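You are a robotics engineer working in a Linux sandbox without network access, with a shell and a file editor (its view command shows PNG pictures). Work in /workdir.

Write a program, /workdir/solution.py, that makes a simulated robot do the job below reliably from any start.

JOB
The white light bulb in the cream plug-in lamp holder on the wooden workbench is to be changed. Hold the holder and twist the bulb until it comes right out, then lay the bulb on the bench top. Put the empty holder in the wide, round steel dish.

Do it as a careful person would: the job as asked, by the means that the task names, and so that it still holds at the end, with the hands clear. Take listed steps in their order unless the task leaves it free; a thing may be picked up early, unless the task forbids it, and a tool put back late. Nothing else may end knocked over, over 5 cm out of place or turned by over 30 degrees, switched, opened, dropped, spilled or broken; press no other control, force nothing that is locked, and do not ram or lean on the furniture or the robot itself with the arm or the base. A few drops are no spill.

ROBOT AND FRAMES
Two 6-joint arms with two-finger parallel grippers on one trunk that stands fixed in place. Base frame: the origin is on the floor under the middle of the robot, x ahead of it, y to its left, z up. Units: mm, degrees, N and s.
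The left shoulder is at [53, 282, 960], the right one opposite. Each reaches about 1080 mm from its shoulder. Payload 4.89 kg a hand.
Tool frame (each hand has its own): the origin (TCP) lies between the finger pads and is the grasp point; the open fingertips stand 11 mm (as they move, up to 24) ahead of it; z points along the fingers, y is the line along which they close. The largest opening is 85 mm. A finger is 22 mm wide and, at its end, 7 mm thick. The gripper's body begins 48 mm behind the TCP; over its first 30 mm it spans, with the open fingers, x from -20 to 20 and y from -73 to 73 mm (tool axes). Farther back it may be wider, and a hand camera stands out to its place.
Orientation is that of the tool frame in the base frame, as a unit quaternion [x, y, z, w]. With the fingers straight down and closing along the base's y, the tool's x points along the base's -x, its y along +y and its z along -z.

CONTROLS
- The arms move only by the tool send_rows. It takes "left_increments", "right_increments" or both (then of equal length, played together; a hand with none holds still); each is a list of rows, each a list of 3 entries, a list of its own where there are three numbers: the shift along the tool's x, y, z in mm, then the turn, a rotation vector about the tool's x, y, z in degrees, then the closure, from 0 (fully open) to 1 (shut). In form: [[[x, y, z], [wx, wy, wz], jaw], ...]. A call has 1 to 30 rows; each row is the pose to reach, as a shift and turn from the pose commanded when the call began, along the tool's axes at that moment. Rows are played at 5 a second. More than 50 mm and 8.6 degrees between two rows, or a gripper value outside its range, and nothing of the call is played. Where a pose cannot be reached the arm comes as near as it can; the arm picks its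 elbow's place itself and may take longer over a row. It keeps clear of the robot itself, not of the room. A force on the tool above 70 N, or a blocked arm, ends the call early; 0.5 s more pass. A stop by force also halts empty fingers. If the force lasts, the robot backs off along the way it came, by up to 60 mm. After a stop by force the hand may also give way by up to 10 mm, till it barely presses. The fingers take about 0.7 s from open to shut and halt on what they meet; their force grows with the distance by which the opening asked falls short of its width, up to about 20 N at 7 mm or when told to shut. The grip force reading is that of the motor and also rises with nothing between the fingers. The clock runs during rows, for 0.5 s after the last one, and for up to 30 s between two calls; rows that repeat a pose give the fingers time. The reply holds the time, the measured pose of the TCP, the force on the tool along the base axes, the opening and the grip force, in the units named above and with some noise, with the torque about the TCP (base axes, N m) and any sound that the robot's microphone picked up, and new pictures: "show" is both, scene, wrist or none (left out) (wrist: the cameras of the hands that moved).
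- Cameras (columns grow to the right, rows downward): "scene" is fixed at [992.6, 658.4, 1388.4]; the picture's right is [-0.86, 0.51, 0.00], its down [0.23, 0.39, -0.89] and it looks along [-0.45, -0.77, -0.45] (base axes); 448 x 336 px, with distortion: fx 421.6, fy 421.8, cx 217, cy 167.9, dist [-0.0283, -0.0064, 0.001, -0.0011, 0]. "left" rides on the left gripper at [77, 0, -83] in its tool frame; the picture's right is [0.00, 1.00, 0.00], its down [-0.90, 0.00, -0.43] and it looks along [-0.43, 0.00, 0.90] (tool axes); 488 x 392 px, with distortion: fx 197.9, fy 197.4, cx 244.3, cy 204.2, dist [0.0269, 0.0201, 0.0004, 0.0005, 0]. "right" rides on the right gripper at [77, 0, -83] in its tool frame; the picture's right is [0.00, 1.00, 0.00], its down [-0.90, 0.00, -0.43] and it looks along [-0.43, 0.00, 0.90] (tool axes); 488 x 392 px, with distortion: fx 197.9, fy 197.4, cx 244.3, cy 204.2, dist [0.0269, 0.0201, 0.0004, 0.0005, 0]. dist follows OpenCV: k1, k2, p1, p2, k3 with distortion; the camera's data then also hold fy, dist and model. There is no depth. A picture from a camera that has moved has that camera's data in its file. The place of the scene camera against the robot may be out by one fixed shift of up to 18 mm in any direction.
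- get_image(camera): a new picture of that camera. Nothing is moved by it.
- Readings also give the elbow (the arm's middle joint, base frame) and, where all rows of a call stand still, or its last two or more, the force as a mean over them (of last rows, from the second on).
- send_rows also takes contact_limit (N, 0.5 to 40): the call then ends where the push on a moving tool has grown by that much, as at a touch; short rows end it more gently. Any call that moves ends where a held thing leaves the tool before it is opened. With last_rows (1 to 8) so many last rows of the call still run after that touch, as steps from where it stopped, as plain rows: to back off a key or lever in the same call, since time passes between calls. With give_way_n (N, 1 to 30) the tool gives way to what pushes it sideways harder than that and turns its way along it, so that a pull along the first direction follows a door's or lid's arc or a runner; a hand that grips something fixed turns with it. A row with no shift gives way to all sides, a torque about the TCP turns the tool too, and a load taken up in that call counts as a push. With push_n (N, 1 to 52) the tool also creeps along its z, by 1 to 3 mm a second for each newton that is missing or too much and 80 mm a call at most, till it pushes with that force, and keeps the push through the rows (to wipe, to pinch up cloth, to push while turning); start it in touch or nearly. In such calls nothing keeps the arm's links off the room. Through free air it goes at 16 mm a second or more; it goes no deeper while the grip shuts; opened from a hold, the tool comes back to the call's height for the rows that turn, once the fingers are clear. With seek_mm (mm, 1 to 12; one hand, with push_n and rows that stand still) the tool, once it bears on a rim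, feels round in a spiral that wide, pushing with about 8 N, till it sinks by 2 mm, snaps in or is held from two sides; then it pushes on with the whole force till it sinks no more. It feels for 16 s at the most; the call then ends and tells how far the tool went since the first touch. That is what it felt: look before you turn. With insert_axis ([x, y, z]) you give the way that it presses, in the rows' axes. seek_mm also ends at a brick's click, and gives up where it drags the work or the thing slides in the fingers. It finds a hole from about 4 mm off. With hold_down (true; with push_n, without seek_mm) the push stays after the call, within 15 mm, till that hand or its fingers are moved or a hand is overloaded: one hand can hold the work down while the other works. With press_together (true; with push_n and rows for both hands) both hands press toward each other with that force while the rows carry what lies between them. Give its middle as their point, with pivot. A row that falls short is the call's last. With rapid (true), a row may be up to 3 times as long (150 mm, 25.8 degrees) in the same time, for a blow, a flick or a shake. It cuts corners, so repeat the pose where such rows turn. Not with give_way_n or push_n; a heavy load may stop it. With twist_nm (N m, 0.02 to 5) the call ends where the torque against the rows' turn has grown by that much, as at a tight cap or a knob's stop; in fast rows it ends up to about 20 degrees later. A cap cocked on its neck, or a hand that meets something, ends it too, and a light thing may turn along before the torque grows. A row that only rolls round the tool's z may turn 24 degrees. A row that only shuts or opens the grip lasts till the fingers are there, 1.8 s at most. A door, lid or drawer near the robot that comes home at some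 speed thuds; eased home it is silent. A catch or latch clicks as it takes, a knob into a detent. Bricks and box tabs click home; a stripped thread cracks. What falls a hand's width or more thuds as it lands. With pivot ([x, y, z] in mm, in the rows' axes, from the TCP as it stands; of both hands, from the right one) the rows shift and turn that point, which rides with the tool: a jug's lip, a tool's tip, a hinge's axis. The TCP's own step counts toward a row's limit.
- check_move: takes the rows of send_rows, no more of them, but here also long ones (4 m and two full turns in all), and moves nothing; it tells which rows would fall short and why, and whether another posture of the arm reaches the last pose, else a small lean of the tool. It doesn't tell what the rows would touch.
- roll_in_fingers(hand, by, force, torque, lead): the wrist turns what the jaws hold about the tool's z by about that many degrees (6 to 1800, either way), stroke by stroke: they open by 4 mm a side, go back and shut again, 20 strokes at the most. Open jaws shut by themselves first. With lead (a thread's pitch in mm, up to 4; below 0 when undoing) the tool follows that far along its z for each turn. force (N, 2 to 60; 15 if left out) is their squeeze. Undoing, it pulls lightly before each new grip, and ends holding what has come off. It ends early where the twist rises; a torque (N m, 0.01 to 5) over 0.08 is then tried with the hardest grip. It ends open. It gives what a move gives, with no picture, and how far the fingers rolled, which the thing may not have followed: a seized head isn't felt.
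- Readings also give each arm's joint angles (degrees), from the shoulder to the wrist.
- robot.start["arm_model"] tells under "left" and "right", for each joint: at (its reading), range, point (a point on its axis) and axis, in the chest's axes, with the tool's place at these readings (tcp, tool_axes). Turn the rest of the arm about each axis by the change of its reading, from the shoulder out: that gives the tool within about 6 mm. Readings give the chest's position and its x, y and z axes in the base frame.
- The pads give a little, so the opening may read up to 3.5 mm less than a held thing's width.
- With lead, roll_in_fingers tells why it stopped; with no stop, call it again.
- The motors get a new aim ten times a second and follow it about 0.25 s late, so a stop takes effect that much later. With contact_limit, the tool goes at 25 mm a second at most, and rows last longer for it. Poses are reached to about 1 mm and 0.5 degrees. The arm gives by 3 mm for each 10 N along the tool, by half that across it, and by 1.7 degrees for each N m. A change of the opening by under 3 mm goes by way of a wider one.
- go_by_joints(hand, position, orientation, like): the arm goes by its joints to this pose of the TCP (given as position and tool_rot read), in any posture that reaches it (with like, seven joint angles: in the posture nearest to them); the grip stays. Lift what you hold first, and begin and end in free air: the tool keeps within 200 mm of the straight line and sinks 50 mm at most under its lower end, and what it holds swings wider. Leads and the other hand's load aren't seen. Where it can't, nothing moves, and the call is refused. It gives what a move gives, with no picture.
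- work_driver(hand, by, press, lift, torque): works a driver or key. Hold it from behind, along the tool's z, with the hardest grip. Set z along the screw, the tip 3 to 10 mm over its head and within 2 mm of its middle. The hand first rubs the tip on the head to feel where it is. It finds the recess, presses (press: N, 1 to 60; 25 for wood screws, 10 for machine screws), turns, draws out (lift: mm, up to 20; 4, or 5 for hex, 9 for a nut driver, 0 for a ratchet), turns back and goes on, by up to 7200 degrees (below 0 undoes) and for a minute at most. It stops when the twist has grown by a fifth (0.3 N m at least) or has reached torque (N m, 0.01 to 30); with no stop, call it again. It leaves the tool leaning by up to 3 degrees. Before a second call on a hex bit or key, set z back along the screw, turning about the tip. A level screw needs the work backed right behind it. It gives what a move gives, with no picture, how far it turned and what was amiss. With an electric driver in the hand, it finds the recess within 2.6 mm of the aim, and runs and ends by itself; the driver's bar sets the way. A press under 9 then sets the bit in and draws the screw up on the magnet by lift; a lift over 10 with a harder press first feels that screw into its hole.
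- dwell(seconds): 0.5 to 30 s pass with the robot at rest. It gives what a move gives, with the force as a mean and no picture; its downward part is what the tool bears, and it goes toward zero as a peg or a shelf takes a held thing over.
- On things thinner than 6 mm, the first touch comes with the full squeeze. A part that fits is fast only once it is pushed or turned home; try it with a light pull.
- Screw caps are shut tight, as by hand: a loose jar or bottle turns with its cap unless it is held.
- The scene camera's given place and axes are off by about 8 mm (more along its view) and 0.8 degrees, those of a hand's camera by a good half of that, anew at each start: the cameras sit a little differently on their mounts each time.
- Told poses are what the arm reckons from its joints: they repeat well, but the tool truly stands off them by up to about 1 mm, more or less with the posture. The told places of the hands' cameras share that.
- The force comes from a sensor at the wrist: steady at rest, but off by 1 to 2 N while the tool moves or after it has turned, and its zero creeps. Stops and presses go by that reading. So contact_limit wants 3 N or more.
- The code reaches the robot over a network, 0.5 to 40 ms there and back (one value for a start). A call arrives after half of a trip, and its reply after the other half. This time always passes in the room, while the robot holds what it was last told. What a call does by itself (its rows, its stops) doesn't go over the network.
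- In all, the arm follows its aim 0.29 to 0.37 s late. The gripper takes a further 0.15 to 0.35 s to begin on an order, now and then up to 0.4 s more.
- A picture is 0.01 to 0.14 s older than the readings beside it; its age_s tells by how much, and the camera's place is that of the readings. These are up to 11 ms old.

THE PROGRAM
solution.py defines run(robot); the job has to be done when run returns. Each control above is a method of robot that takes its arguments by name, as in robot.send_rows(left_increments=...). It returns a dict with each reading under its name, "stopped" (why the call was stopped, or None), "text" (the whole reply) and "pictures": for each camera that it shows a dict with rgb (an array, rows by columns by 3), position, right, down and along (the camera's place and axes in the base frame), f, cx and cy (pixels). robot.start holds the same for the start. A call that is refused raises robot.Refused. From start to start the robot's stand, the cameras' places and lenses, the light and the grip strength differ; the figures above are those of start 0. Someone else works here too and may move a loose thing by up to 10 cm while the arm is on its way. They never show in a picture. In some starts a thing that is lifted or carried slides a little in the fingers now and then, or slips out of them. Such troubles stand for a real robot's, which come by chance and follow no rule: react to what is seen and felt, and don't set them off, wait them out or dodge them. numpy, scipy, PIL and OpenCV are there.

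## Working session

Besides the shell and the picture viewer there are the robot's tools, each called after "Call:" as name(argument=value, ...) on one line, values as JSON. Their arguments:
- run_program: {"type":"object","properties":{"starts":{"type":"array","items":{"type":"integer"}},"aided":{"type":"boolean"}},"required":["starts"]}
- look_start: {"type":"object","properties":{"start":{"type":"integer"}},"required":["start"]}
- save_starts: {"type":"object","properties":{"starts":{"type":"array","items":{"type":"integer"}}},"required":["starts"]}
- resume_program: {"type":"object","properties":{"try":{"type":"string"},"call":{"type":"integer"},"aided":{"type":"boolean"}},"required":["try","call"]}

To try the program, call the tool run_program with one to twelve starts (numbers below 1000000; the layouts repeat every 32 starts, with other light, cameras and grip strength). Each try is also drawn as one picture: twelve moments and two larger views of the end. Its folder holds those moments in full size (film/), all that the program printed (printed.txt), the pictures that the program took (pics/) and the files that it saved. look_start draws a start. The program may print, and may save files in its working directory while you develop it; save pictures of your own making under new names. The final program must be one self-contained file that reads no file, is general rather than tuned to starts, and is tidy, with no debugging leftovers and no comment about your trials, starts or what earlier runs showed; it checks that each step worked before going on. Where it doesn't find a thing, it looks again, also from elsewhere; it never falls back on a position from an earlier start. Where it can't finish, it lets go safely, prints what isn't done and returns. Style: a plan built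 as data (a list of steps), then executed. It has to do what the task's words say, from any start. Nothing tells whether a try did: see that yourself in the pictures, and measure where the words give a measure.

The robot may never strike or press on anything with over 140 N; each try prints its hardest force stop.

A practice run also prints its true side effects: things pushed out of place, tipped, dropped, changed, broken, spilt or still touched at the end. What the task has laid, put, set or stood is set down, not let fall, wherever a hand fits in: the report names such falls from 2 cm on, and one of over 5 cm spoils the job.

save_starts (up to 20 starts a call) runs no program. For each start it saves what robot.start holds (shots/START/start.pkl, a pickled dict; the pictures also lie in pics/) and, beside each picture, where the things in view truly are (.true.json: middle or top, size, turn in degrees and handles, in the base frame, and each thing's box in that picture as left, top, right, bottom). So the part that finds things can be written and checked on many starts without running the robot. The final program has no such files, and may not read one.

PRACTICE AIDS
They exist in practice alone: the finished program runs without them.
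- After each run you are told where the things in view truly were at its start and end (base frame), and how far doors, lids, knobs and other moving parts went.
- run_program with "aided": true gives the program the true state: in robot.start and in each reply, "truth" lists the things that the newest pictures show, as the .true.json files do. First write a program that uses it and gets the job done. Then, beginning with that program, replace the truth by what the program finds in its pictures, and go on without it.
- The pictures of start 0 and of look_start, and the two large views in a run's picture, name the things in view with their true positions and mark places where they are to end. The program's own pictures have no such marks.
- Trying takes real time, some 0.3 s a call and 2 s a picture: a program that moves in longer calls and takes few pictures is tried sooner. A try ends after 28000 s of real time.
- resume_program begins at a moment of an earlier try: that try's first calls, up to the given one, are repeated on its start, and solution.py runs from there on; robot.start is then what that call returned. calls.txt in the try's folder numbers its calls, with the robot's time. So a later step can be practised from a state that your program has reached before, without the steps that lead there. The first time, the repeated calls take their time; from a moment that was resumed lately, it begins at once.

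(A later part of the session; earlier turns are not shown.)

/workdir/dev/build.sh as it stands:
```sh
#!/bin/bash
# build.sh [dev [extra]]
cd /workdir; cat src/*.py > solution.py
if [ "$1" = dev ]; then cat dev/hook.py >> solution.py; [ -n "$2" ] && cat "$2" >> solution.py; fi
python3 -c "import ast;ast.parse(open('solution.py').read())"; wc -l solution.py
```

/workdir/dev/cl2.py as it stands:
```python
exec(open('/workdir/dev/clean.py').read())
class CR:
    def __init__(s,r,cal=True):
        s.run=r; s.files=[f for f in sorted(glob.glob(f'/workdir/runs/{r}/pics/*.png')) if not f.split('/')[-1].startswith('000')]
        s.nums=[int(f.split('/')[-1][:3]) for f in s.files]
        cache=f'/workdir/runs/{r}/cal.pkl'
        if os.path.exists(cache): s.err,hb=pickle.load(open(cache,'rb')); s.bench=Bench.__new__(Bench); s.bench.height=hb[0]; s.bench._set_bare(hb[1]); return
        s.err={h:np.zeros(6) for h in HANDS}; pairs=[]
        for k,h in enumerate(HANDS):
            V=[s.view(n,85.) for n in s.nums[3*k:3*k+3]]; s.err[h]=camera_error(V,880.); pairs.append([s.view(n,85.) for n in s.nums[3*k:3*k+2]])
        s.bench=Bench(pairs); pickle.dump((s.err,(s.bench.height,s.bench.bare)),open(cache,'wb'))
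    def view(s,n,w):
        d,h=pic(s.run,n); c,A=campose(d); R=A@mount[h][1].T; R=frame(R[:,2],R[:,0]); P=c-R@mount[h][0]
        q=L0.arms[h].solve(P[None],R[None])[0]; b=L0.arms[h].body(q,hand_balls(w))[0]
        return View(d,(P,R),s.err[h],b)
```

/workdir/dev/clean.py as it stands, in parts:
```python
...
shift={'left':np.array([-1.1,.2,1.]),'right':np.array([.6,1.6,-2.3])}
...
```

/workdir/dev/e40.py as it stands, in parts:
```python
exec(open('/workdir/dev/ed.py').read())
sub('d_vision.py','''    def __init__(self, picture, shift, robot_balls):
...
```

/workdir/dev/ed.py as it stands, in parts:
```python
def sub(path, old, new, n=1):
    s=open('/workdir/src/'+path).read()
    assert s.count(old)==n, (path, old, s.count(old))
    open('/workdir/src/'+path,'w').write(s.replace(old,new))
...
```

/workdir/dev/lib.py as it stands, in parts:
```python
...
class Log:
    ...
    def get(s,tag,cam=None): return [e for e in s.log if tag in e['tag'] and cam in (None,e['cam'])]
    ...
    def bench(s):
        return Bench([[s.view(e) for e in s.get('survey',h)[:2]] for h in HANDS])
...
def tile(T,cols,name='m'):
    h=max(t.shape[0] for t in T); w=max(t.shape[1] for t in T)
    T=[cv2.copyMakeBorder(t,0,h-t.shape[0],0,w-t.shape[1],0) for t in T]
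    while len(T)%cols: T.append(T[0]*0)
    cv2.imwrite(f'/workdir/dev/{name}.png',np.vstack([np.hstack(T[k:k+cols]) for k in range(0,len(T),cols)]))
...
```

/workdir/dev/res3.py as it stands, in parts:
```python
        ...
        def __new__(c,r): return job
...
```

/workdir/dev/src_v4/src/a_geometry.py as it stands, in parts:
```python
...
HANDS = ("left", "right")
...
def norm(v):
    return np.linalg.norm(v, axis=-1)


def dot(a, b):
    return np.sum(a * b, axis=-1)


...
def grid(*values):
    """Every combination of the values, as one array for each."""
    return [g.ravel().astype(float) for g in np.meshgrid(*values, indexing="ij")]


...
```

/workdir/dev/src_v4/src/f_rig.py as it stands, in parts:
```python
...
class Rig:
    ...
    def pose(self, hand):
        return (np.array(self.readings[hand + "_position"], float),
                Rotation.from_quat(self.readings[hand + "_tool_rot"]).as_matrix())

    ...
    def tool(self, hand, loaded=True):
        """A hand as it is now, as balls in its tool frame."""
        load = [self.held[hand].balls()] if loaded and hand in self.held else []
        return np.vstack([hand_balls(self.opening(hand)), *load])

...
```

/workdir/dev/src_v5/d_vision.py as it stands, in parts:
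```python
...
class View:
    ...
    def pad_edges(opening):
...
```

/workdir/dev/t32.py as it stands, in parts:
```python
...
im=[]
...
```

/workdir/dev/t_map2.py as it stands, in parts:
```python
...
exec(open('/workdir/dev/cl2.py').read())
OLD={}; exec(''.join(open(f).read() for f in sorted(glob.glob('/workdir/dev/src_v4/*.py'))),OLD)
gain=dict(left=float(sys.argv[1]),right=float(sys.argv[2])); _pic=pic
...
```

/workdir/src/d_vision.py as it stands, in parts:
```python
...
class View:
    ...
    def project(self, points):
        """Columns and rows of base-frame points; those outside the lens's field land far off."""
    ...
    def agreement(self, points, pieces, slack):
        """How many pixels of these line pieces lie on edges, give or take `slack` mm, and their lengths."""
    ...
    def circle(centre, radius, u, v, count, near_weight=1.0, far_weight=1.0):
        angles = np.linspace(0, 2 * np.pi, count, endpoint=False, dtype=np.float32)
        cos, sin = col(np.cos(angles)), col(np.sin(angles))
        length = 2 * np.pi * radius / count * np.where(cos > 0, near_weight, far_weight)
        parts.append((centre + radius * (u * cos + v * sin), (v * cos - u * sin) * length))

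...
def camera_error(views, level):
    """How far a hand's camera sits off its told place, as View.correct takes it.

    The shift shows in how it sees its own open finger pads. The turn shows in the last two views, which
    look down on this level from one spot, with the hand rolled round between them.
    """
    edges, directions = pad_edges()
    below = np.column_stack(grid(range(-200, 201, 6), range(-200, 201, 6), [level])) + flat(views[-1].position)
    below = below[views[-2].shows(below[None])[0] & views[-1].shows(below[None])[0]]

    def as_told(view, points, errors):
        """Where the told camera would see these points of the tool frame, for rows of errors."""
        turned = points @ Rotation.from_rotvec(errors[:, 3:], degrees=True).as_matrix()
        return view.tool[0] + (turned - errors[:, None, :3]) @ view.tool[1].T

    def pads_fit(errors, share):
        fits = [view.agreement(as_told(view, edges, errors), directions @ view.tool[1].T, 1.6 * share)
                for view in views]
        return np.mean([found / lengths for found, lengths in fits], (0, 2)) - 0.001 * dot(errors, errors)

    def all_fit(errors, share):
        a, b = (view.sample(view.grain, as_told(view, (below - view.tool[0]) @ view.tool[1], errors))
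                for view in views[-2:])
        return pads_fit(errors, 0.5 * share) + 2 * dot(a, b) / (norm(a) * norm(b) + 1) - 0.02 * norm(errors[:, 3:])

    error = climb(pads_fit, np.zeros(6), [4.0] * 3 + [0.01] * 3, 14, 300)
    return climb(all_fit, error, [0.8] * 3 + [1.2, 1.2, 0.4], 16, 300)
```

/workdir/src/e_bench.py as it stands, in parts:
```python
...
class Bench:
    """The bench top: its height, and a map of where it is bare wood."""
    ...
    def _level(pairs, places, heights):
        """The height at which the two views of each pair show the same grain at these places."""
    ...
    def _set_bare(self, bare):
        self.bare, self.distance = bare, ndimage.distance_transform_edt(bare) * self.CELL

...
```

View /workdir/dev/m.png

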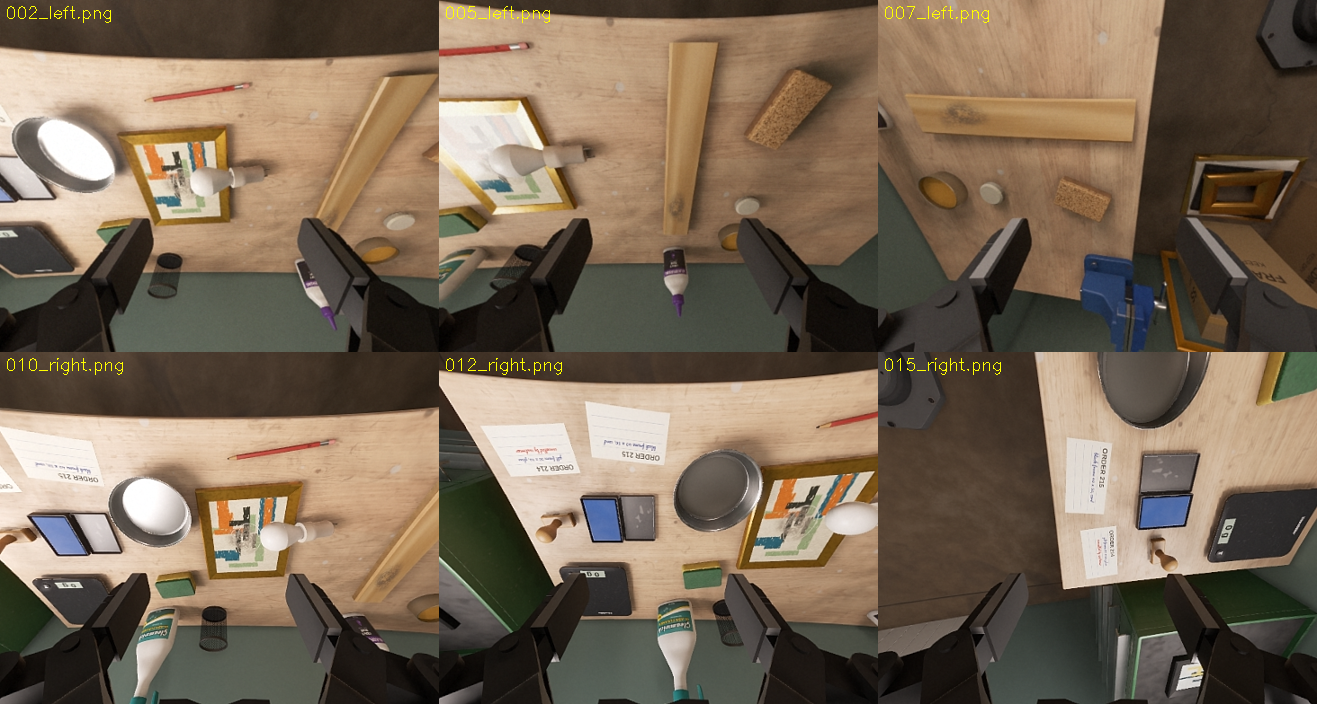

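```bash
cd /workdir && grep -n "^def climb" -A22 src/*.py | cut -d- -f3- ; cat > dev/t_cal.py <<'E'
exec(open('/workdir/dev/cl2.py').read())
import inspect
c=CR('038_start3013'); print('plain',c.err['left'],c.err['right'],c.bench.height)
L=Log('038_start3013'); L.shift['left']=np.zeros(6); V=[L.view(e) for e in L.get('survey','left')[:3]]
c.err['left']=np.zeros(6); P=[c.view(n,85.) for n in c.nums[:3]]
_climb=climb
def climb(f,x0,sd,*a):
    x=_climb(f,x0,sd,*a)
    if f.__name__=='all_fit':
        print('from',x0,'to',x,f(x[None],0.3))
        for ry in np.arange(-2.5,2.1,.5):
            E=np.tile(x0,(21,1)); E[:,3]=np.linspace(-2,2,21); E[:,4]=ry; print('%4.1f'%ry,(100*f(E,0.3)).round().astype(int))
    return x
for W in (V,P): camera_error(W,880.)
E
python3 dev/t_cal.py
```

```text
src/d_vision.py:145:def climb(score, start, spread, rounds, tries):
    """Maximise score(rows of parameters, share of the spread that is left) by sampling."""
    random = np.random.default_rng(0)
    mean, cover = np.array(start, float), np.diag(np.square(spread, dtype=float))
    for _ in range(rounds):
        samples = random.multivariate_normal(mean, cover, tries)
        samples[0] = mean
        share = np.sqrt(np.mean(np.diag(cover) / np.square(spread)))
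        best = samples[np.argsort(-score(samples, share))[:tries // 10]]
        cover = 0.3 * cover + 0.7 * (best - mean).T @ (best - mean) / len(best)
        mean = best.mean(0)
    return mean


def match(shape, origin, axis, views, slack):
    """How well rows of poses fit the views, from 0 to about 1; the more outline shows, the better.

    The first row decides what is hidden.
    """
    on_edges, in_all = np.zeros(len(origin)), np.full(len(origin), 1.0)
    for view in views:
        points, pieces = outline(shape, origin, axis, view.position)
        seen = in_sight(Thing(shape, origin[0], axis[0]), points[0], view)
plain [-1.7  0.7  2.1  0.1 -1.8 -0.4] [-3.3  2.   6.5  0.3  0.4  0.2] 887.0
from [ 1.2  2.5 -0.2 -0.  -0.   0. ] to [ 0.8  2.3  0.8  0.4 -2.2 -0.2] [1.6]
-2.5 [ 13  15  17   9  -5 -19 -24 -20  -9   8  40  89 130 140 129 102  71  30 -11 -31 -34]
-2.0 [  4  -1  -4 -10 -20 -29 -28 -15  15  57  89 118 133 120  86  45  15  -3 -21 -26 -27]
-1.5 [-1 -6 -7 -6 -1  5 15 25 43 57 53 43 32 24 16  5  3 17 35 43 40]
-1.0 [ -5  -2  18  41  56  68  70  63  43  10 -15 -29 -31 -27 -18  -6  12  33  55  60  52]
-0.5 [ 0 11 35 60 68 71 67 56 41 18  4  0  2  4  5  6  8 13 18 19 13]
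 0.0 [ 53  47  36  23  13   4  -4  -7  -5  -3   1   7  13  16  11   7   2  -3  -7 -11 -14]
 0.5 [57 51 42 28 15  4 -4 -6 -5 -1  3 10 17 21 18 14 11  9  6  4  1]
 1.0 [-5 -1  5  9 12 14 14 12  9  6  3 -1 -4 -3  2  5 10 17 20 20 16]
 1.5 [-23 -20 -13  -2  10  21  27  27  23  19  14   7  -1  -2  -1   3   6  10  12  11   9]
 2.0 [-13 -15 -15 -13  -6   4  13  20  22  21  18  14   8   4   1   2   5   6   4   4   7]
from [-0.1  2.2 -0.7 -0.1 -0.1  0.1] to [-1.7  0.7  2.1  0.1 -1.8 -0.4] [1.7]
-2.5 [  9  11  10   2 -10 -21 -24 -22 -18  -8  13  53  94 115 123 118  92  47   4 -18 -26]
-2.0 [ 18  17  13   4  -8 -21 -25 -18   6  39  77 126 157 149 115  69  31  -6 -36 -45 -44]
-1.5 [ 2 -1 -1 -1 -5 -8 -3 14 48 78 87 90 83 64 40 13  2  5 10 15 13]
-1.0 [  7   9  20  35  48  59  64  62  48  22   2 -11 -15 -15 -10  -4   9  32  50  54  48]
-0.5 [ -5   7  34  62  77  85  80  65  40   9 -10 -21 -22 -17  -9   2  14  29  42  48  43]
 0.0 [ 34  35  37  42  42  37  31  27  22  16  11   8   8   7   3  -2  -6  -6  -5  -9 -10]
 0.5 [61 51 39 23 12  1 -4 -4 -1  4  9 15 20 20 13  7  2 -1 -3 -6 -8]
 1.0 [35 37 37 32 24 14  8  4  2  0  1  4  7 10 10  8  8  9 10 10  7]
 1.5 [-21 -14  -4   8  19  26  27  25  19  15  10   3  -2  -3  -1   3   9  15  17  16  12]
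 2.0 [-20 -20 -17  -9   2  14  22  25  23  19  13   6  -2  -5  -4  -2  -1   0   0   1   3]
```

```bash
cd /workdir && grep -n "def follow" -A32 src/f_rig.py; grep -n "def leg" -A14 src/f_rig.py; cat > dev/t_cal2.py <<'E'
exec(open('/workdir/dev/lib.py').read())
np.set_printoptions(precision=2)
for run in sys.argv[1:]:
  L=Log(run); print(run,L.shift)
  for h in HANDS:
    E=L.get('survey',h)[:3]
    for e in E:
        P,R=L.pose(e['state'],h); p=e['pic']; A=np.array([p['right'],p['down'],p['along']]).T
        print(h,'age',p.get('age_s'),'t',e['state']['time_s'],'mount',R.T@(p['position']-P),R.T@A[:,2],'f',p['f'],p['cx'],p['cy'],'w',e['state'][h+'_gripper_width'])
    V=[L.view(e) for e in E]
    pl=Bench.PLACES[::2,::2].reshape(-1,2)
    b=Bench.__new__(Bench); b._set_bare(L.d['bench'][1]); wood=b.PLACES[b.distance>12]
    print('  level',[Bench._level([[V[i],V[j]]],wood,np.arange(860,900,.5)) for i,j in ((0,1),(0,2))])
E
python3 dev/t_cal2.py 038_start3013 038_start3010
```

```text
113:    def follow(self, hand, positions, axes, **limits):
114-        """Play rows of poses. Tells whether a touch that was asked for ended them early."""
115-        for first in range(0, len(positions), self.ROWS_PER_CALL):
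116-            part = slice(first, first + self.ROWS_PER_CALL)
117-            here, facing = self.pose(hand)
118-            turns = Rotation.from_matrix(facing.T @ axes[part]).as_rotvec(degrees=True)
119-            rows = [[shift.tolist(), rotation.tolist(), self.closure[hand]]
120-                    for shift, rotation in zip((positions[part] - here) @ facing, turns)]
121-            stop = self.call("send_rows", **{hand + "_increments": rows + rows[-1:]}, **limits)["stopped"]
122-            if stop and limits and "as was asked" in stop:
123-                return True
124-            if stop:
125-                raise Trouble(f"the {hand} hand was stopped: {stop}")
126-            here, facing = self.pose(hand)
127-            if norm(here - positions[part][-1]) > 8 or degrees_apart(facing, axes[part][-1]) > 5:
128-                raise Trouble(f"the {hand} hand did not get where it was sent")
129-        return False
130-
131-    def leg(self, hand, start, end, step):
132-        """Poses along a straight line, turning the way that the joints can follow."""
133-        arm = self.arms[hand]
134-        first, last = (arm.solve(position[None], axes[None])[0] for position, axes in (start, end))
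135-        last[:, 5] -= 360 * np.round((last[:, 5] - first[:, 5]) / 360) * (degrees_apart(start[1], end[1]) < 10)
136-        t = np.linspace(0, 1, 200)
137-        positions, axes = start[0] + col(t) * (end[0] - start[0]), arm.forward(first + col(t) * (last - first))[1]
138-        rows = np.maximum(norm(np.diff(positions, axis=0)) / step,
139-                          degrees_apart(axes[:-1], axes[1:]) / self.DEGREES_PER_ROW).cumsum()
140-        chosen = 1 + np.searchsorted(rows, np.linspace(0, rows[-1], int(rows[-1] + 1.9))[1:])
141-        return positions[chosen], axes[chosen]
142-
143-    def travel(self, hand, position, axes):
144-        """Go through free air: straight if there is room, else up, across and down, as low as will do."""
145-        arm, tool, (here, facing) = self.arms[hand], self.tool(hand), self.pose(hand)
131:    def leg(self, hand, start, end, step):
132-        """Poses along a straight line, turning the way that the joints can follow."""
133-        arm = self.arms[hand]
134-        first, last = (arm.solve(position[None], axes[None])[0] for position, axes in (start, end))
135-        last[:, 5] -= 360 * np.round((last[:, 5] - first[:, 5]) / 360) * (degrees_apart(start[1], end[1]) < 10)
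136-        t = np.linspace(0, 1, 200)
137-        positions, axes = start[0] + col(t) * (end[0] - start[0]), arm.forward(first + col(t) * (last - first))[1]
138-        rows = np.maximum(norm(np.diff(positions, axis=0)) / step,
139-                          degrees_apart(axes[:-1], axes[1:]) / self.DEGREES_PER_ROW).cumsum()
140-        chosen = 1 + np.searchsorted(rows, np.linspace(0, rows[-1], int(rows[-1] + 1.9))[1:])
141-        return positions[chosen], axes[chosen]
142-
143-    def travel(self, hand, position, axes):
144-        """Go through free air: straight if there is room, else up, across and down, as low as will do."""
145-        arm, tool, (here, facing) = self.arms[hand], self.tool(hand), self.pose(hand)
038_start3013 {'left': array([ 0.82,  2.26,  0.83,  0.36, -2.23, -0.24]), 'right': array([-2.27,  0.75,  5.94,  0.06,  0.16,  0.09])}
left age 0.038 t 3.1 mount [ 76.18   0.13 -83.31] [-0.43  0.    0.9 ] f 197.9 244.3 204.2 w 85.2
left age 0.023 t 5.8 mount [ 76.07   0.3  -83.1 ] [-0.43 -0.    0.9 ] f 197.9 244.3 204.2 w 85.2
left age 0.037 t 10.2 mount [ 76.33  -0.75 -83.26] [-0.43 -0.    0.9 ] f 197.9 244.3 204.2 w 85.2
  level [np.float64(889.0), np.float64(891.5)]
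right age 0.033 t 15.1 mount [ 77.04   1.5  -83.22] [-0.43 -0.    0.9 ] f 197.9 244.3 204.2 w 85.2
right age 0.041 t 17.7 mount [ 76.98   0.7  -83.  ] [-0.43 -0.    0.9 ] f 197.9 244.3 204.2 w 85.2
right age 0.035 t 22.0 mount [ 77.79   0.1  -82.89] [-0.43 -0.    0.9 ] f 197.9 244.3 204.2 w 85.2
  level [np.float64(880.5), np.float64(880.0)]
038_start3010 {'left': array([ 2.18,  5.45, -0.73, -0.69,  0.03, -0.  ]), 'right': array([-6.84, -0.05,  5.15,  0.16,  0.29,  0.04])}
left age 0.048 t 3.3 mount [ 76.51   0.69 -83.33] [-0.43 -0.    0.9 ] f 197.9 244.3 204.2 w 85.3
left age 0.021 t 6.0 mount [ 76.47   0.77 -83.01] [-0.43 -0.    0.9 ] f 197.9 244.3 204.2 w 85.3
left age 0.029 t 10.5 mount [ 76.27  -0.41 -83.23] [-0.43  0.    0.9 ] f 197.9 244.3 204.2 w 85.3
  level [np.float64(880.0), np.float64(879.5)]
right age 0.047 t 15.9 mount [ 77.58   0.78 -83.45] [-0.43 -0.    0.9 ] f 197.9 244.3 204.2 w 85.3
right age 0.024 t 18.6 mount [ 77.42   1.08 -83.33] [-0.43 -0.    0.9 ] f 197.9 244.3 204.2 w 85.3
right age 0.025 t 23.1 mount [ 77.46  -0.51 -83.11] [-0.43 -0.    0.9 ] f 197.9 244.3 204.2 w 85.3
  level [np.float64(880.5), np.float64(860.5)]
```

```bash
cd /workdir && sed -n '/^def pad_edges/,/^def camera_error/p' src/d_vision.py; grep -n "def agreement" -A22 src/d_vision.py; cat > dev/t_cal3.py <<'E'
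exec(open('/workdir/dev/lib.py').read())
np.set_printoptions(precision=2)
L=Log('038_start3013'); T=[]
edges,dirs=pad_edges()
for h in HANDS:
    row=[]
    for e in L.get('survey',h)[:3:2]:
        v=L.view(e); P,R=v.tool; u,w=v.project(P+edges@R.T); im=cv2.resize((255*(e['pic']['rgb'][:,:,::-1]/255.)**0.6).astype(np.uint8),None,fx=2.2,fy=2.2,interpolation=cv2.INTER_CUBIC)
        for a,b in zip(u.ravel(),w.ravel()): cv2.circle(im,(int((a+.5)*2.2),int((b+.5)*2.2)),1,(0,0,255),-1)
        row.append(im[500:800,180:880])
    T.append(np.hstack(row))
cv2.imwrite('/workdir/dev/m.png',np.vstack(T))
E
python3 dev/t_cal3.py
```

```text
89:    def agreement(self, points, pieces, slack):
90-        """How many pixels of these line pieces lie on edges, give or take `slack` mm, and their lengths."""
91-        u, v = self.project(points)
92-        du, dv = self.project(points + pieces)
93-        du, dv = du - u, dv - v
94-        pixels = slack * self.lens[0, 0] / norm(points[0, 0] - self.position)
95-        level = int(np.argmin(np.abs(np.array(self.BLURS) - pixels)))
96-        edge, length = cv2.remap(self.edges[level], u, v, cv2.INTER_LINEAR), np.hypot(du, dv) + 1e-4
97-        return (edge[..., 0] * (dv * dv - du * du) - edge[..., 1] * 2 * du * dv) / length, length
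98-
99-
100-def outline(shape, origin, axis, eye):
101-    """A shape's outline as seen from the eye, as points and short line pieces, for rows of its poses."""
102-    origin, axis = origin[:, None].astype(np.float32), axis[:, None].astype(np.float32)
103-    to_eye = eye.astype(np.float32) - origin
104-    along, off = dot(to_eye, axis), norm(flat(to_eye, axis)) + 1e-3
105-    front = unit(flat(to_eye, axis))
106-    side = np.cross(axis, front)
107-    parts = []
108-
109-    def circle(centre, radius, u, v, count, near_weight=1.0, far_weight=1.0):
110-        angles = np.linspace(0, 2 * np.pi, count, endpoint=False, dtype=np.float32)
111-        cos, sin = col(np.cos(angles)), col(np.sin(angles))
```

View /workdir/dev/m.png

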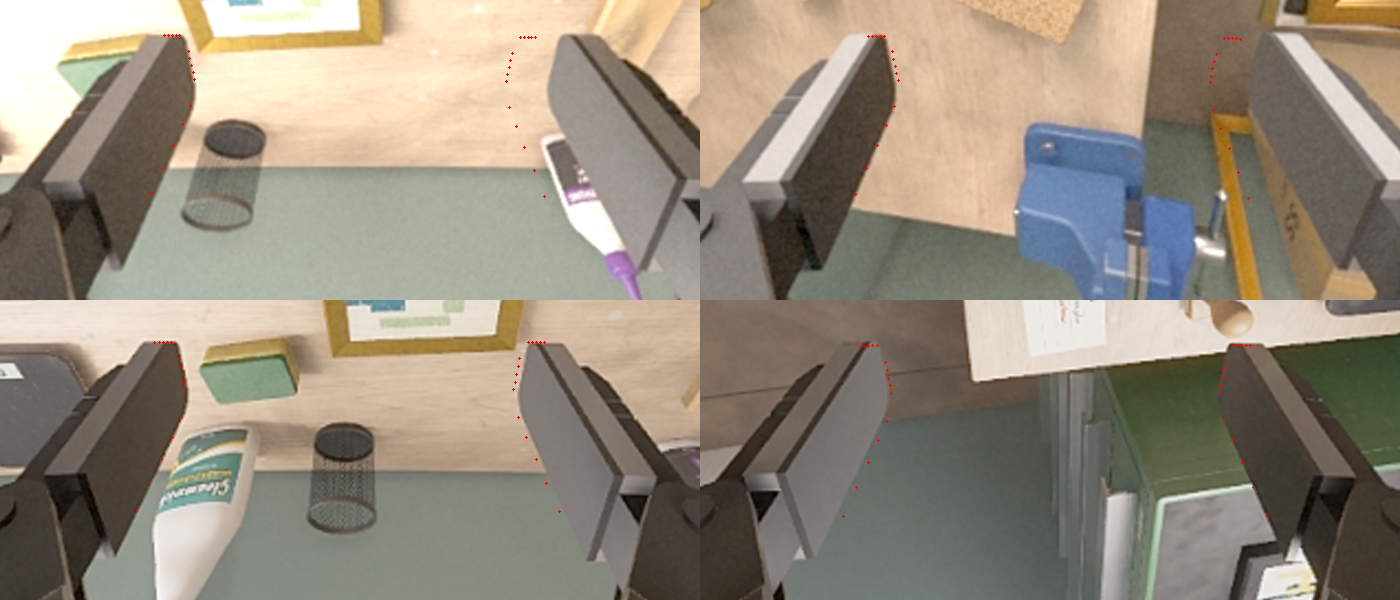

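```bash
cd /workdir && grep -n "def pad_edges" -A14 src/*.py | cut -d- -f3-; ls shots | wc -l; cat > dev/t_cal4.py <<'E'
exec(open('/workdir/dev/cl2.py').read())
np.set_printoptions(precision=2)
edges,dirs=pad_edges(); print(edges.shape,dirs.shape)
def pads(views,errors,slack):
    def as_told(view,points,errors):
        turned = points @ Rotation.from_rotvec(errors[:, 3:], degrees=True).as_matrix()
        return view.tool[0] + (turned - errors[:, None, :3]) @ view.tool[1].T
    fits=[view.agreement(as_told(view,edges,errors),dirs@view.tool[1].T,slack) for view in views]
    f=np.mean([a/b for a,b in fits],0); s=edges[...,1].ravel()>0
    return np.column_stack([f[:,s].mean(1),f[:,~s].mean(1)])
if __name__=='__main__':
  L=Log('038_start3013')
  for h in HANDS:
    L.shift[h]=np.zeros(6); V=[L.view(e) for e in L.get('survey',h)[:3]]
    G=np.column_stack([*grid(*[np.arange(-18,18.1,1.5)]*3),np.zeros((25**3,3))]); t=time.time(); F=pads(V,G,1.0); print(time.time()-t)
    for i in np.argsort(-F.mean(1))[:3]: print(h,G[i,:3],F[i])
    near=norm(G)<5; i=np.argmax(F.mean(1)*near); print('near',G[i,:3],F[i])
E
python3 dev/t_cal4.py
```

```text
src/b_robot_model.py:15:def pad_edges():
    """The edges of the open finger pads that the hand's camera sees, as points and directions."""
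    tip, half = fingertip(FULL_OPENING), FULL_OPENING / 2
    lines = np.array([[(-11.3, half, tip - 30), (-11.3, half, tip - 6)],
                      [(-7, half, tip - 0.9), (3, half, tip - 0.9)],
                      [(7.7, half + 1.5, tip - 0.3), (7.7, half + 5.5, tip - 0.3)]])
    return np.swapaxes([(a + (b - a) * t, unit(b - a)) for side in (-1, 1) for a, b in lines * [1, side, 1]
                        for t in np.linspace(0, 1, 5)], 0, 1)


def hand_balls(opening):
    """The hand as balls (x, y, z, radius) in the tool frame."""
    tip, half = fingertip(opening), opening / 2
    balls = [(84, 0, -95, 27), (-42, 0, -98, 28), (0, 0, -115, 42), (0, 0, -150, 42), (0, 0, -190, 44)]
    for side in (-1, 1):
34
(30, 3) (30, 3)
0.20525550842285156
left [-9. -3. 12.] [0.47 0.47]
left [-7.5 -3.  12. ] [0.4 0.5]
left [-7.5 -3.  10.5] [0.43 0.47]
near [ 3.   3.  -1.5] [0.09 0.43]
0.22899508476257324
right [-3.   0.   7.5] [0.4  0.38]
right [-3.  0.  6.] [0.43 0.33]
right [-4.5  0.   7.5] [0.3  0.41]
near [-1.5  0.   4.5] [0.48 0.15]
```

```bash
cd /workdir && cat > /tmp/e.py <<'E'
exec(open('/workdir/dev/ed.py').read())
sub('d_vision.py','''        return np.mean([found / lengths for found, lengths in fits], (0, 2)) - 0.001 * dot(errors, errors)
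''','''        each_pad = np.mean([found / lengths for found, lengths in fits], 0).reshape(len(errors), 2, -1).mean(2)
        return (each_pad.min(1) + each_pad.mean(1)) / 2 - 0.0003 * dot(errors, errors)
''')
sub('d_vision.py','''    error = climb(pads_fit, np.zeros(6), [4.0] * 3 + [0.01] * 3, 14, 300)
''','''    shifts = np.column_stack(grid(*[np.arange(-21, 22, 1.5)] * 3, [0], [0], [0]))
    error = climb(pads_fit, shifts[pads_fit(shifts, 0.6).argmax()], [1.5] * 3 + [0.01] * 3, 8, 300)
''')
E
python3 /tmp/e.py; sed -n '/^def grid/,/^$/p' src/a_*.py
cat > dev/t_cal5.py <<'E'
exec(open('/workdir/dev/cl2.py').read())
np.set_printoptions(precision=1,formatter={'float':'{:5.1f}'.format})
OLD={}; exec(''.join(open(f).read() for f in sorted(glob.glob('/workdir/dev/src_v4/*.py'))),OLD)
for r in sys.argv[1:]:
    if os.path.exists(f'/workdir/runs/{r}/log.pkl'):
        L=Log(r)
        def views(h,err): L.shift[h]=err; return [L.view(e) for e in L.get('survey',h)[:3]]
        b=Bench.__new__(Bench); b._set_bare(L.d['bench'][1])
    else:
        c=CR(r); b=c.bench
        def views(h,err): c.err[h]=err; k=HANDS.index(h); return [c.view(n,85.) for n in c.nums[3*k:3*k+3]]
    wood=b.PLACES[b.distance>8]
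    for h in HANDS:
        V=views(h,np.zeros(6)); o=[]
        for f in (OLD['camera_error'],camera_error):
            e=f(V,880.); o+=[e,Bench._level([views(h,e)[:2]],wood,np.arange(868,892,.5))-880]
        print(r.ljust(16),h[0],o[0],'%5.1f'%o[1],o[2],'%5.1f'%o[3],'d %.1f'%norm(o[0][:3]-o[2][:3]),flush=True)
E
export OMP_NUM_THREADS=1 OPENBLAS_NUM_THREADS=1; (timeout 570 python3 dev/t_cal5.py $(cd runs; ls -d 038* 034*) > /tmp/a.txt 2>&1 & timeout 570 python3 dev/t_cal5.py $(cd runs; ls -d 035* 037_start3008 037_start3011 032_start100[1-4]) > /tmp/b.txt 2>&1; wait); cat /tmp/a.txt /tmp/b.txt
```

```text
def grid(*values):
    """Every combination of the values, as one array for each."""
    return [g.ravel().astype(float) for g in np.meshgrid(*values, indexing="ij")]

Traceback (most recent call last):
  File "/workdir/dev/t_cal5.py", line 15, in <module>
    for f in (OLD['camera_error'],camera_error):
              ~~~^^^^^^^^^^^^^^^^
KeyError: 'camera_error'
Traceback (most recent call last):
  File "/workdir/dev/t_cal5.py", line 15, in <module>
    for f in (OLD['camera_error'],camera_error):
              ~~~^^^^^^^^^^^^^^^^
KeyError: 'camera_error'
```

```bash
cd /workdir && ls dev/src_v4 dev/src_v4/* | head -30
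```

```text
dev/src_v4/a_geometry.py
dev/src_v4/b_robot_model.py
dev/src_v4/c_things.py
dev/src_v4/d_vision.py
dev/src_v4/e_bench.py
dev/src_v4/f_rig.py
dev/src_v4/g_job.py

dev/src_v4:
a_geometry.py
b_robot_model.py
c_things.py
d_vision.py
e_bench.py
f_rig.py
g_job.py
src

dev/src_v4/src:
a_geometry.py
b_robot_model.py
c_things.py
d_vision.py
e_bench.py
f_rig.py
g_job.py
```

```bash
cd /workdir && sed -i "s#exec(''.join(open(f).read() for f in sorted(glob.glob('/workdir/dev/src_v4/\*.py'))),OLD)#exec(open('/workdir/dev/solution_clean_v4.py').read(),OLD)#; s#^OLD={};#OLD={'__name__':'__main__'};#" dev/t_cal5.py dev/t_map2.py; export OMP_NUM_THREADS=1 OPENBLAS_NUM_THREADS=1; (timeout 570 python3 dev/t_cal5.py $(cd runs; ls -d 038* 034*) > /tmp/a.txt 2>&1 & timeout 570 python3 dev/t_cal5.py $(cd runs; ls -d 035* 037_start3008 037_start3011 032_start100[1-4]) > /tmp/b.txt 2>&1; wait); cat /tmp/a.txt /tmp/b.txt | sed 's/_start/ /; s/  */ /g'
```

```text
034 2017 l [ 1.2 -1.8 -8.2 -0.0 0.2 -0.1] 0.5 [ 1.2 -1.8 -8.2 0.0 0.2 -0.0] 1.0 d 0.1
034 2017 r [ -5.4 2.7 -6.5 0.4 -0.4 -0.2] 0.0 [ -5.3 2.7 -6.5 0.4 -0.4 -0.2] 0.0 d 0.0
034 2018 l [ -6.1 -2.9 5.6 0.1 0.3 0.2] 0.0 [ -6.1 -2.9 5.6 0.1 0.3 0.2] 0.0 d 0.0
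034 2018 r [ -3.4 4.5 3.0 -0.3 0.8 0.6] 2.0 [ -3.4 4.5 3.1 -0.3 0.8 0.6] 3.0 d 0.0
034 2019 l [ -2.0 2.8 -2.5 -0.7 0.1 -0.4] -0.5 [ -2.0 2.8 -2.4 -0.7 0.1 -0.3] 0.0 d 0.1
034 2019 r [ 2.5 2.9 3.0 -0.2 0.6 0.2] 1.0 [ 2.5 3.0 2.9 -0.2 0.6 0.2] 1.0 d 0.1
034 2020 l [ -7.1 -1.9 -1.9 -0.1 -0.3 -0.8] 0.0 [ -7.2 -1.9 -1.9 -0.1 -0.3 -0.9] 0.0 d 0.1
034 2020 r [ -3.3 -1.7 0.6 -0.1 0.1 0.3] -4.0 [ -3.4 -1.8 0.7 -0.2 0.1 0.3] -4.5 d 0.1
034 2021 l [ -0.3 0.5 8.5 -0.3 0.2 -0.4] 1.0 [ -0.4 0.5 8.6 -0.3 0.2 -0.4] 1.0 d 0.1
034 2021 r [ -2.6 3.4 0.9 -0.3 0.1 -0.0] 1.5 [ -2.7 3.3 1.1 -0.3 0.1 -0.1] 1.5 d 0.2
034 2022 l [ -3.3 0.1 7.0 -0.5 0.2 -0.0] 1.5 [ -3.3 0.1 7.1 -0.5 0.2 0.1] 1.0 d 0.1
034 2022 r [ -0.5 -5.3 -3.8 -0.4 0.4 -0.3] 0.5 [ -0.4 -5.3 -3.8 -0.4 0.4 -0.4] 0.0 d 0.0
034 2023 l [ -3.7 -0.9 2.9 0.4 0.1 -0.2] 0.0 [ -3.6 -0.9 3.0 0.4 0.1 -0.1] 0.0 d 0.1
034 2023 r [ -0.5 9.1 -10.6 -0.9 0.2 -0.1] -1.0 [ -0.5 9.1 -10.7 -0.9 0.2 -0.1] -1.0 d 0.0
034 2024 l [ 2.2 -1.0 -10.2 -0.6 0.3 0.0] 0.0 [ 2.2 -1.0 -10.2 -0.6 0.3 -0.0] 0.0 d 0.1
034 2024 r [ 1.2 3.5 3.1 -0.0 0.4 -0.1] 3.0 [ 1.3 3.5 3.1 0.0 0.4 -0.1] 2.5 d 0.1
034 2025 l [ -6.4 -0.6 1.5 -0.1 0.1 -0.1] 1.5 [ -6.5 -0.6 1.6 -0.1 0.1 -0.1] 1.5 d 0.1
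034 2025 r [ -5.5 3.0 4.2 0.2 -0.3 0.2] 2.0 [ -5.5 3.0 4.2 0.2 -0.3 0.2] 2.0 d 0.1
034 2026 l [ 2.8 4.2 2.1 0.1 0.3 -0.1] 2.5 [ 2.8 4.2 2.2 0.1 0.3 -0.1] 2.5 d 0.0
034 2026 r [ -3.5 3.5 1.5 0.4 -0.1 0.2] 2.0 [ -3.5 3.4 1.7 0.3 -0.1 -0.1] 2.5 d 0.3
034 2028 l [ -3.8 0.4 -1.1 -0.1 0.2 -0.2] 1.0 [ -3.8 0.4 -1.0 -0.1 0.2 -0.1] 1.0 d 0.1
034 2028 r [ -2.1 -0.3 -1.2 0.2 0.2 -0.3] 2.0 [ -2.1 -0.3 -1.2 0.2 0.3 -0.2] 2.0 d 0.0
034 2029 l [ -5.4 2.0 5.6 0.3 -0.0 0.0] 1.5 [ -5.4 2.1 5.6 0.3 -0.0 0.1] 1.5 d 0.1
034 2029 r [ -0.8 5.1 5.8 0.3 -0.1 0.1] 0.0 [ -0.9 5.2 5.9 0.3 -0.1 0.1] 0.0 d 0.1
038 3009 l [ -2.6 3.7 -0.5 0.2 0.1 0.8] 1.0 [ -2.6 3.7 -0.6 0.2 0.1 0.8] 1.5 d 0.0
038 3009 r [ 0.7 3.3 -4.0 -0.4 -0.3 -0.1] 0.5 [ 0.7 3.2 -4.2 -0.4 -0.3 -0.2] 1.0 d 0.1
038 3010 l [ 2.2 5.5 -0.7 -0.7 0.0 -0.0] 0.5 [ 2.2 5.5 -0.7 -0.7 0.0 0.0] 0.5 d 0.0
038 3010 r [ -6.8 -0.0 5.1 0.2 0.3 0.1] 0.5 [ -6.9 -0.0 5.2 0.2 0.3 0.1] 0.5 d 0.1
038 3012 l [ -0.5 -3.2 -3.0 -0.1 -0.3 0.1] 1.5 [ -0.4 -3.2 -2.9 -0.1 -0.4 0.1] 1.5 d 0.1
038 3012 r [ -0.1 0.8 -2.2 -0.6 0.1 -0.1] 10.0 [ -0.1 0.8 -2.2 -0.6 0.1 -0.1] 10.0 d 0.0
038 3013 l [ 0.8 2.3 0.8 0.4 -2.2 -0.2] 9.5 [ -8.1 -3.4 11.7 -0.5 -0.6 -0.2] 1.0 d 15.1
038 3013 r [ -2.3 0.8 5.9 0.1 0.2 0.1] 1.0 [ -2.3 0.8 5.9 0.1 0.2 0.1] 1.0 d 0.1
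038 3014 l [ 5.1 2.0 -8.7 -0.1 -0.3 -0.0] -2.0 [ 5.3 2.0 -8.8 -0.1 -0.3 0.0] -2.0 d 0.1
038 3014 r [ -4.0 -5.8 -10.0 0.0 -0.1 0.9] 0.5 [ -4.1 -5.9 -10.2 -0.0 -0.1 0.8] 1.5 d 0.3
038 3015 l [ 3.9 4.7 0.9 0.1 0.1 -0.0] 0.5 [ 3.9 4.7 0.9 0.1 0.1 -0.0] 0.5 d 0.0
038 3015 r [ -1.6 -0.6 -1.7 -0.2 0.2 -0.1] -1.0 [ -1.6 -0.7 -1.8 -0.2 0.2 -0.0] -1.0 d 0.1
032 1001 l [ -2.3 -3.2 0.6 -0.1 0.3 -0.2] 1.0 [ -2.3 -3.2 0.6 -0.1 0.3 -0.2] 1.0 d 0.0
032 1001 r [ 0.7 5.0 4.7 0.1 0.4 -0.1] 0.5 [ 0.7 5.1 4.7 0.1 0.4 -0.1] 0.5 d 0.0
032 1002 l [ -2.4 -3.4 -4.2 0.0 -0.1 0.0] 1.5 [ -2.4 -3.4 -4.1 0.0 -0.1 -0.0] 1.0 d 0.0
032 1002 r [ 1.9 1.0 -4.6 0.1 0.2 -0.3] -2.5 [ 1.9 1.0 -4.6 0.1 0.2 -0.3] -2.0 d 0.1
032 1003 l [ 2.2 2.3 -0.7 0.4 0.3 0.1] 2.0 [ 2.2 2.3 -0.8 0.4 0.3 0.1] 1.5 d 0.0
032 1003 r [ -2.9 7.5 4.1 0.8 0.2 -0.1] 1.0 [ -2.9 7.4 4.1 0.8 0.2 -0.1] 0.5 d 0.0
032 1004 l [ -0.8 -1.0 2.3 0.1 0.8 -0.1] 1.5 [ -0.8 -1.0 2.3 0.1 0.8 -0.1] 1.5 d 0.0
032 1004 r [ -0.1 -1.1 5.6 0.2 0.2 -0.0] 1.5 [ -0.0 -1.0 5.5 0.2 0.2 0.0] 1.5 d 0.2
035 106789 l [ -3.5 5.7 -2.5 -0.3 -0.0 -0.4] 0.5 [ -3.5 5.7 -2.5 -0.3 -0.0 -0.4] 1.0 d 0.0
035 106789 r [ 3.2 0.9 2.2 -0.3 -0.1 0.3] 3.0 [ 3.3 0.9 2.1 -0.3 -0.1 0.2] 3.0 d 0.2
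035 217890 l [ -0.4 2.6 -6.0 -0.3 0.1 0.4] 1.0 [ -0.4 2.6 -6.0 -0.3 0.1 0.5] 1.0 d 0.1
035 217890 r [ 0.1 -1.6 -1.2 -0.3 0.3 0.2] 2.0 [ 0.1 -1.6 -1.3 -0.3 0.3 0.2] 3.0 d 0.0
035 328901 l [ 1.9 -3.1 -3.7 0.3 0.6 -0.0] 0.5 [ 2.1 -3.0 -3.6 0.3 0.6 0.0] 0.5 d 0.2
035 328901 r [ -4.7 3.6 -2.5 0.4 0.4 -0.0] 4.5 [ -4.7 3.8 -2.2 0.6 0.4 0.4] 3.5 d 0.3
035 40111 l [ 0.5 -3.2 -4.6 0.5 0.6 0.6] 2.5 [ 0.6 -3.2 -4.5 0.5 0.6 0.6] 2.0 d 0.2
035 40111 r [ -7.0 -0.4 0.5 0.0 0.1 -0.0] -3.5 [ -6.9 -0.4 0.5 0.1 0.1 0.1] -3.5 d 0.0
035 439012 l [ -4.0 -0.8 2.9 -0.0 0.2 -0.1] 0.0 [ -4.1 -0.8 3.0 -0.0 0.2 -0.1] 0.0 d 0.1
035 439012 r [ -3.6 2.7 -7.1 0.1 0.3 -0.3] 1.0 [ -3.6 2.7 -7.1 0.2 0.3 -0.3] 1.0 d 0.0
035 51234 l [ 2.7 -4.2 -2.3 0.0 0.3 -0.1] 0.0 [ 2.7 -4.2 -2.3 0.0 0.3 -0.1] 0.0 d 0.0
035 51234 r [ 2.7 3.1 -8.0 0.1 0.6 -0.5] 0.5 [ 2.7 3.1 -8.0 0.2 0.6 -0.5] 1.0 d 0.0
035 540123 l [ -3.1 3.9 -4.3 0.3 0.4 -0.1] 0.5 [ -3.1 3.9 -4.3 0.3 0.4 -0.1] 0.5 d 0.0
035 540123 r [ -1.9 1.0 -1.4 -0.5 0.6 0.1] 2.0 [ -1.9 1.1 -1.3 -0.5 0.6 0.1] 2.0 d 0.1
035 62345 l [ -2.0 4.9 -3.0 -0.2 0.5 0.4] 2.0 [ -2.0 4.9 -3.0 -0.2 0.5 0.4] 2.0 d 0.0
035 62345 r [ -1.7 0.9 6.7 0.2 -0.4 -0.2] 2.5 [ -1.7 0.9 6.7 0.2 -0.4 -0.2] 2.5 d 0.0
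035 651240 l [ -3.6 -0.8 0.5 0.4 0.2 0.1] 1.5 [ -3.6 -0.8 0.5 0.4 0.2 0.1] 1.5 d 0.0
035 651240 r [ -6.2 2.1 1.4 -0.0 -0.2 0.0] 1.0 [ -6.2 2.1 1.4 -0.0 -0.1 0.0] 1.0 d 0.0
035 73456 l [ -2.3 0.8 -10.7 -0.1 -0.2 -0.2] 0.5 [ -2.2 0.8 -10.6 -0.1 -0.2 -0.0] 0.5 d 0.1
035 73456 r [ 3.5 5.5 -4.6 0.1 0.3 -0.2] 0.5 [ 3.7 5.7 -4.5 0.4 0.2 0.3] -0.5 d 0.3
035 84567 l [ 1.9 1.1 -5.2 -0.0 0.1 -0.1] 0.5 [ 1.9 1.0 -5.1 -0.1 0.1 -0.2] 0.0 d 0.1
035 84567 r [ -1.5 3.6 2.5 0.2 -0.1 0.2] 2.5 [ -1.5 3.6 2.5 0.2 -0.1 0.2] 2.5 d 0.0
035 95678 l [ -1.4 -3.9 -2.6 -0.4 0.7 -0.4] 0.0 [ -1.3 -4.0 -2.7 -0.4 0.7 -0.4] 0.0 d 0.1
035 95678 r [ -6.4 3.5 2.2 0.0 0.1 0.5] 1.5 [ -6.4 3.5 2.4 0.0 0.1 0.5] 0.5 d 0.2
037 3008 l [ 5.1 -3.8 -5.5 0.3 -0.0 -0.4] 0.0 [ 5.1 -3.9 -5.5 0.3 -0.0 -0.4] 0.0 d 0.1
037 3008 r [ -2.2 5.1 4.1 -0.0 0.0 0.1] 0.0 [ -2.3 5.2 4.1 -0.0 0.0 0.2] 0.5 d 0.1
037 3011 l [ 0.5 1.9 9.9 0.2 0.3 0.1] 1.0 [ 0.5 1.9 9.9 0.2 0.3 0.1] 1.0 d 0.0
037 3011 r [ 0.1 1.0 -5.0 0.1 0.3 0.0] 0.5 [ 0.0 1.0 -5.1 0.1 0.3 0.0] 1.0 d 0.1
```

```bash
cd /workdir && dev/build.sh dev; ls shots | tr '\n' ' '
```

```text
1653 solution.py
0 1 10 11 12 13 14 15 16 17 18 19 2 20 21 22 23 24 25 26 27 28 29 3 30 31 32 33 4 5 6 7 8 9 
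```

Call:
save_starts(starts=[5000,5001,5002,5003,5004,5005,5006,5007,5008,5009,5010,5011,5012,5013,5014,5015,5016,5017,5018,5019])

```text
shots/5000: start.pkl, pics/000_scene.true.json, pics/000_right.true.json, pics/000_left.true.json
shots/5001: start.pkl, pics/000_scene.true.json, pics/000_right.true.json, pics/000_left.true.json
shots/5002: start.pkl, pics/000_scene.true.json, pics/000_right.true.json, pics/000_left.true.json
shots/5003: start.pkl, pics/000_scene.true.json, pics/000_right.true.json, pics/000_left.true.json
shots/5004: start.pkl, pics/000_scene.true.json, pics/000_right.true.json, pics/000_left.true.json
shots/5005: start.pkl, pics/000_scene.true.json, pics/000_right.true.json, pics/000_left.true.json
shots/5006: start.pkl, pics/000_scene.true.json, pics/000_right.true.json, pics/000_left.true.json
shots/5007: start.pkl, pics/000_scene.true.json, pics/000_right.true.json, pics/000_left.true.json
shots/5008: start.pkl, pics/000_scene.true.json, pics/000_right.true.json, pics/000_left.true.json
shots/5009: start.pkl, pics/000_scene.true.json, pics/000_right.true.json, pics/000_left.true.json
shots/5010: start.pkl, pics/000_scene.true.json, pics/000_right.true.json, pics/000_left.true.json
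shots/5011: start.pkl, pics/000_scene.true.json, pics/000_right.true.json, pics/000_left.true.json
shots/5012: start.pkl, pics/000_scene.true.json, pics/000_right.true.json, pics/000_left.true.json
shots/5013: start.pkl, pics/000_scene.true.json, pics/000_right.true.json, pics/000_left.true.json
shots/5014: start.pkl, pics/000_scene.true.json, pics/000_right.true.json, pics/000_left.true.json
shots/5015: start.pkl, pics/000_scene.true.json, pics/000_right.true.json, pics/000_left.true.json
shots/5016: start.pkl, pics/000_scene.true.json, pics/000_right.true.json, pics/000_left.true.json
shots/5017: start.pkl, pics/000_scene.true.json, pics/000_right.true.json, pics/000_left.true.json
shots/5018: start.pkl, pics/000_scene.true.json, pics/000_right.true.json, pics/000_left.true.json
shots/5019: start.pkl, pics/000_scene.true.json, pics/000_right.true.json, pics/000_left.true.json
```

Call:
save_starts(starts=[5020,5021,5022,5023,5024,5025,5026,5027,5028,5029,5030,5031,5032,5033,5034,5035,5036,5037,5038,5039])

```text
shots/5020: start.pkl, pics/000_scene.true.json, pics/000_right.true.json, pics/000_left.true.json
shots/5021: start.pkl, pics/000_scene.true.json, pics/000_right.true.json, pics/000_left.true.json
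shots/5022: start.pkl, pics/000_scene.true.json, pics/000_right.true.json, pics/000_left.true.json
shots/5023: start.pkl, pics/000_scene.true.json, pics/000_right.true.json, pics/000_left.true.json
shots/5024: start.pkl, pics/000_scene.true.json, pics/000_right.true.json, pics/000_left.true.json
shots/5025: start.pkl, pics/000_scene.true.json, pics/000_right.true.json, pics/000_left.true.json
shots/5026: start.pkl, pics/000_scene.true.json, pics/000_right.true.json, pics/000_left.true.json
shots/5027: start.pkl, pics/000_scene.true.json, pics/000_right.true.json, pics/000_left.true.json
shots/5028: start.pkl, pics/000_scene.true.json, pics/000_right.true.json, pics/000_left.true.json
shots/5029: start.pkl, pics/000_scene.true.json, pics/000_right.true.json, pics/000_left.true.json
shots/5030: start.pkl, pics/000_scene.true.json, pics/000_right.true.json, pics/000_left.true.json
shots/5031: start.pkl, pics/000_scene.true.json, pics/000_right.true.json, pics/000_left.true.json
shots/5032: start.pkl, pics/000_scene.true.json, pics/000_right.true.json, pics/000_left.true.json
shots/5033: start.pkl, pics/000_scene.true.json, pics/000_right.true.json, pics/000_left.true.json
shots/5034: start.pkl, pics/000_scene.true.json, pics/000_right.true.json, pics/000_left.true.json
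shots/5035: start.pkl, pics/000_scene.true.json, pics/000_right.true.json, pics/000_left.true.json
shots/5036: start.pkl, pics/000_scene.true.json, pics/000_right.true.json, pics/000_left.true.json
shots/5037: start.pkl, pics/000_scene.true.json, pics/000_right.true.json, pics/000_left.true.json
shots/5038: start.pkl, pics/000_scene.true.json, pics/000_right.true.json, pics/000_left.true.json
shots/5039: start.pkl, pics/000_scene.true.json, pics/000_right.true.json, pics/000_left.true.json
```

Call:
save_starts(starts=[5040,5041,5042,5043,5044,5045,5046,5047,5048,5049,5050,5051,5052,5053,5054,5055,5056,5057,5058,5059])

```text
shots/5040: start.pkl, pics/000_scene.true.json, pics/000_right.true.json, pics/000_left.true.json
shots/5041: start.pkl, pics/000_scene.true.json, pics/000_right.true.json, pics/000_left.true.json
shots/5042: start.pkl, pics/000_scene.true.json, pics/000_right.true.json, pics/000_left.true.json
shots/5043: start.pkl, pics/000_scene.true.json, pics/000_right.true.json, pics/000_left.true.json
shots/5044: start.pkl, pics/000_scene.true.json, pics/000_right.true.json, pics/000_left.true.json
shots/5045: start.pkl, pics/000_scene.true.json, pics/000_right.true.json, pics/000_left.true.json
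shots/5046: start.pkl, pics/000_scene.true.json, pics/000_right.true.json, pics/000_left.true.json
shots/5047: start.pkl, pics/000_scene.true.json, pics/000_right.true.json, pics/000_left.true.json
shots/5048: start.pkl, pics/000_scene.true.json, pics/000_right.true.json, pics/000_left.true.json
shots/5049: start.pkl, pics/000_scene.true.json, pics/000_right.true.json, pics/000_left.true.json
shots/5050: start.pkl, pics/000_scene.true.json, pics/000_right.true.json, pics/000_left.true.json
shots/5051: start.pkl, pics/000_scene.true.json, pics/000_right.true.json, pics/000_left.true.json
shots/5052: start.pkl, pics/000_scene.true.json, pics/000_right.true.json, pics/000_left.true.json
shots/5053: start.pkl, pics/000_scene.true.json, pics/000_right.true.json, pics/000_left.true.json
shots/5054: start.pkl, pics/000_scene.true.json, pics/000_right.true.json, pics/000_left.true.json
shots/5055: start.pkl, pics/000_scene.true.json, pics/000_right.true.json, pics/000_left.true.json
shots/5056: start.pkl, pics/000_scene.true.json, pics/000_right.true.json, pics/000_left.true.json
shots/5057: start.pkl, pics/000_scene.true.json, pics/000_right.true.json, pics/000_left.true.json
shots/5058: start.pkl, pics/000_scene.true.json, pics/000_right.true.json, pics/000_left.true.json
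shots/5059: start.pkl, pics/000_scene.true.json, pics/000_right.true.json, pics/000_left.true.json
```

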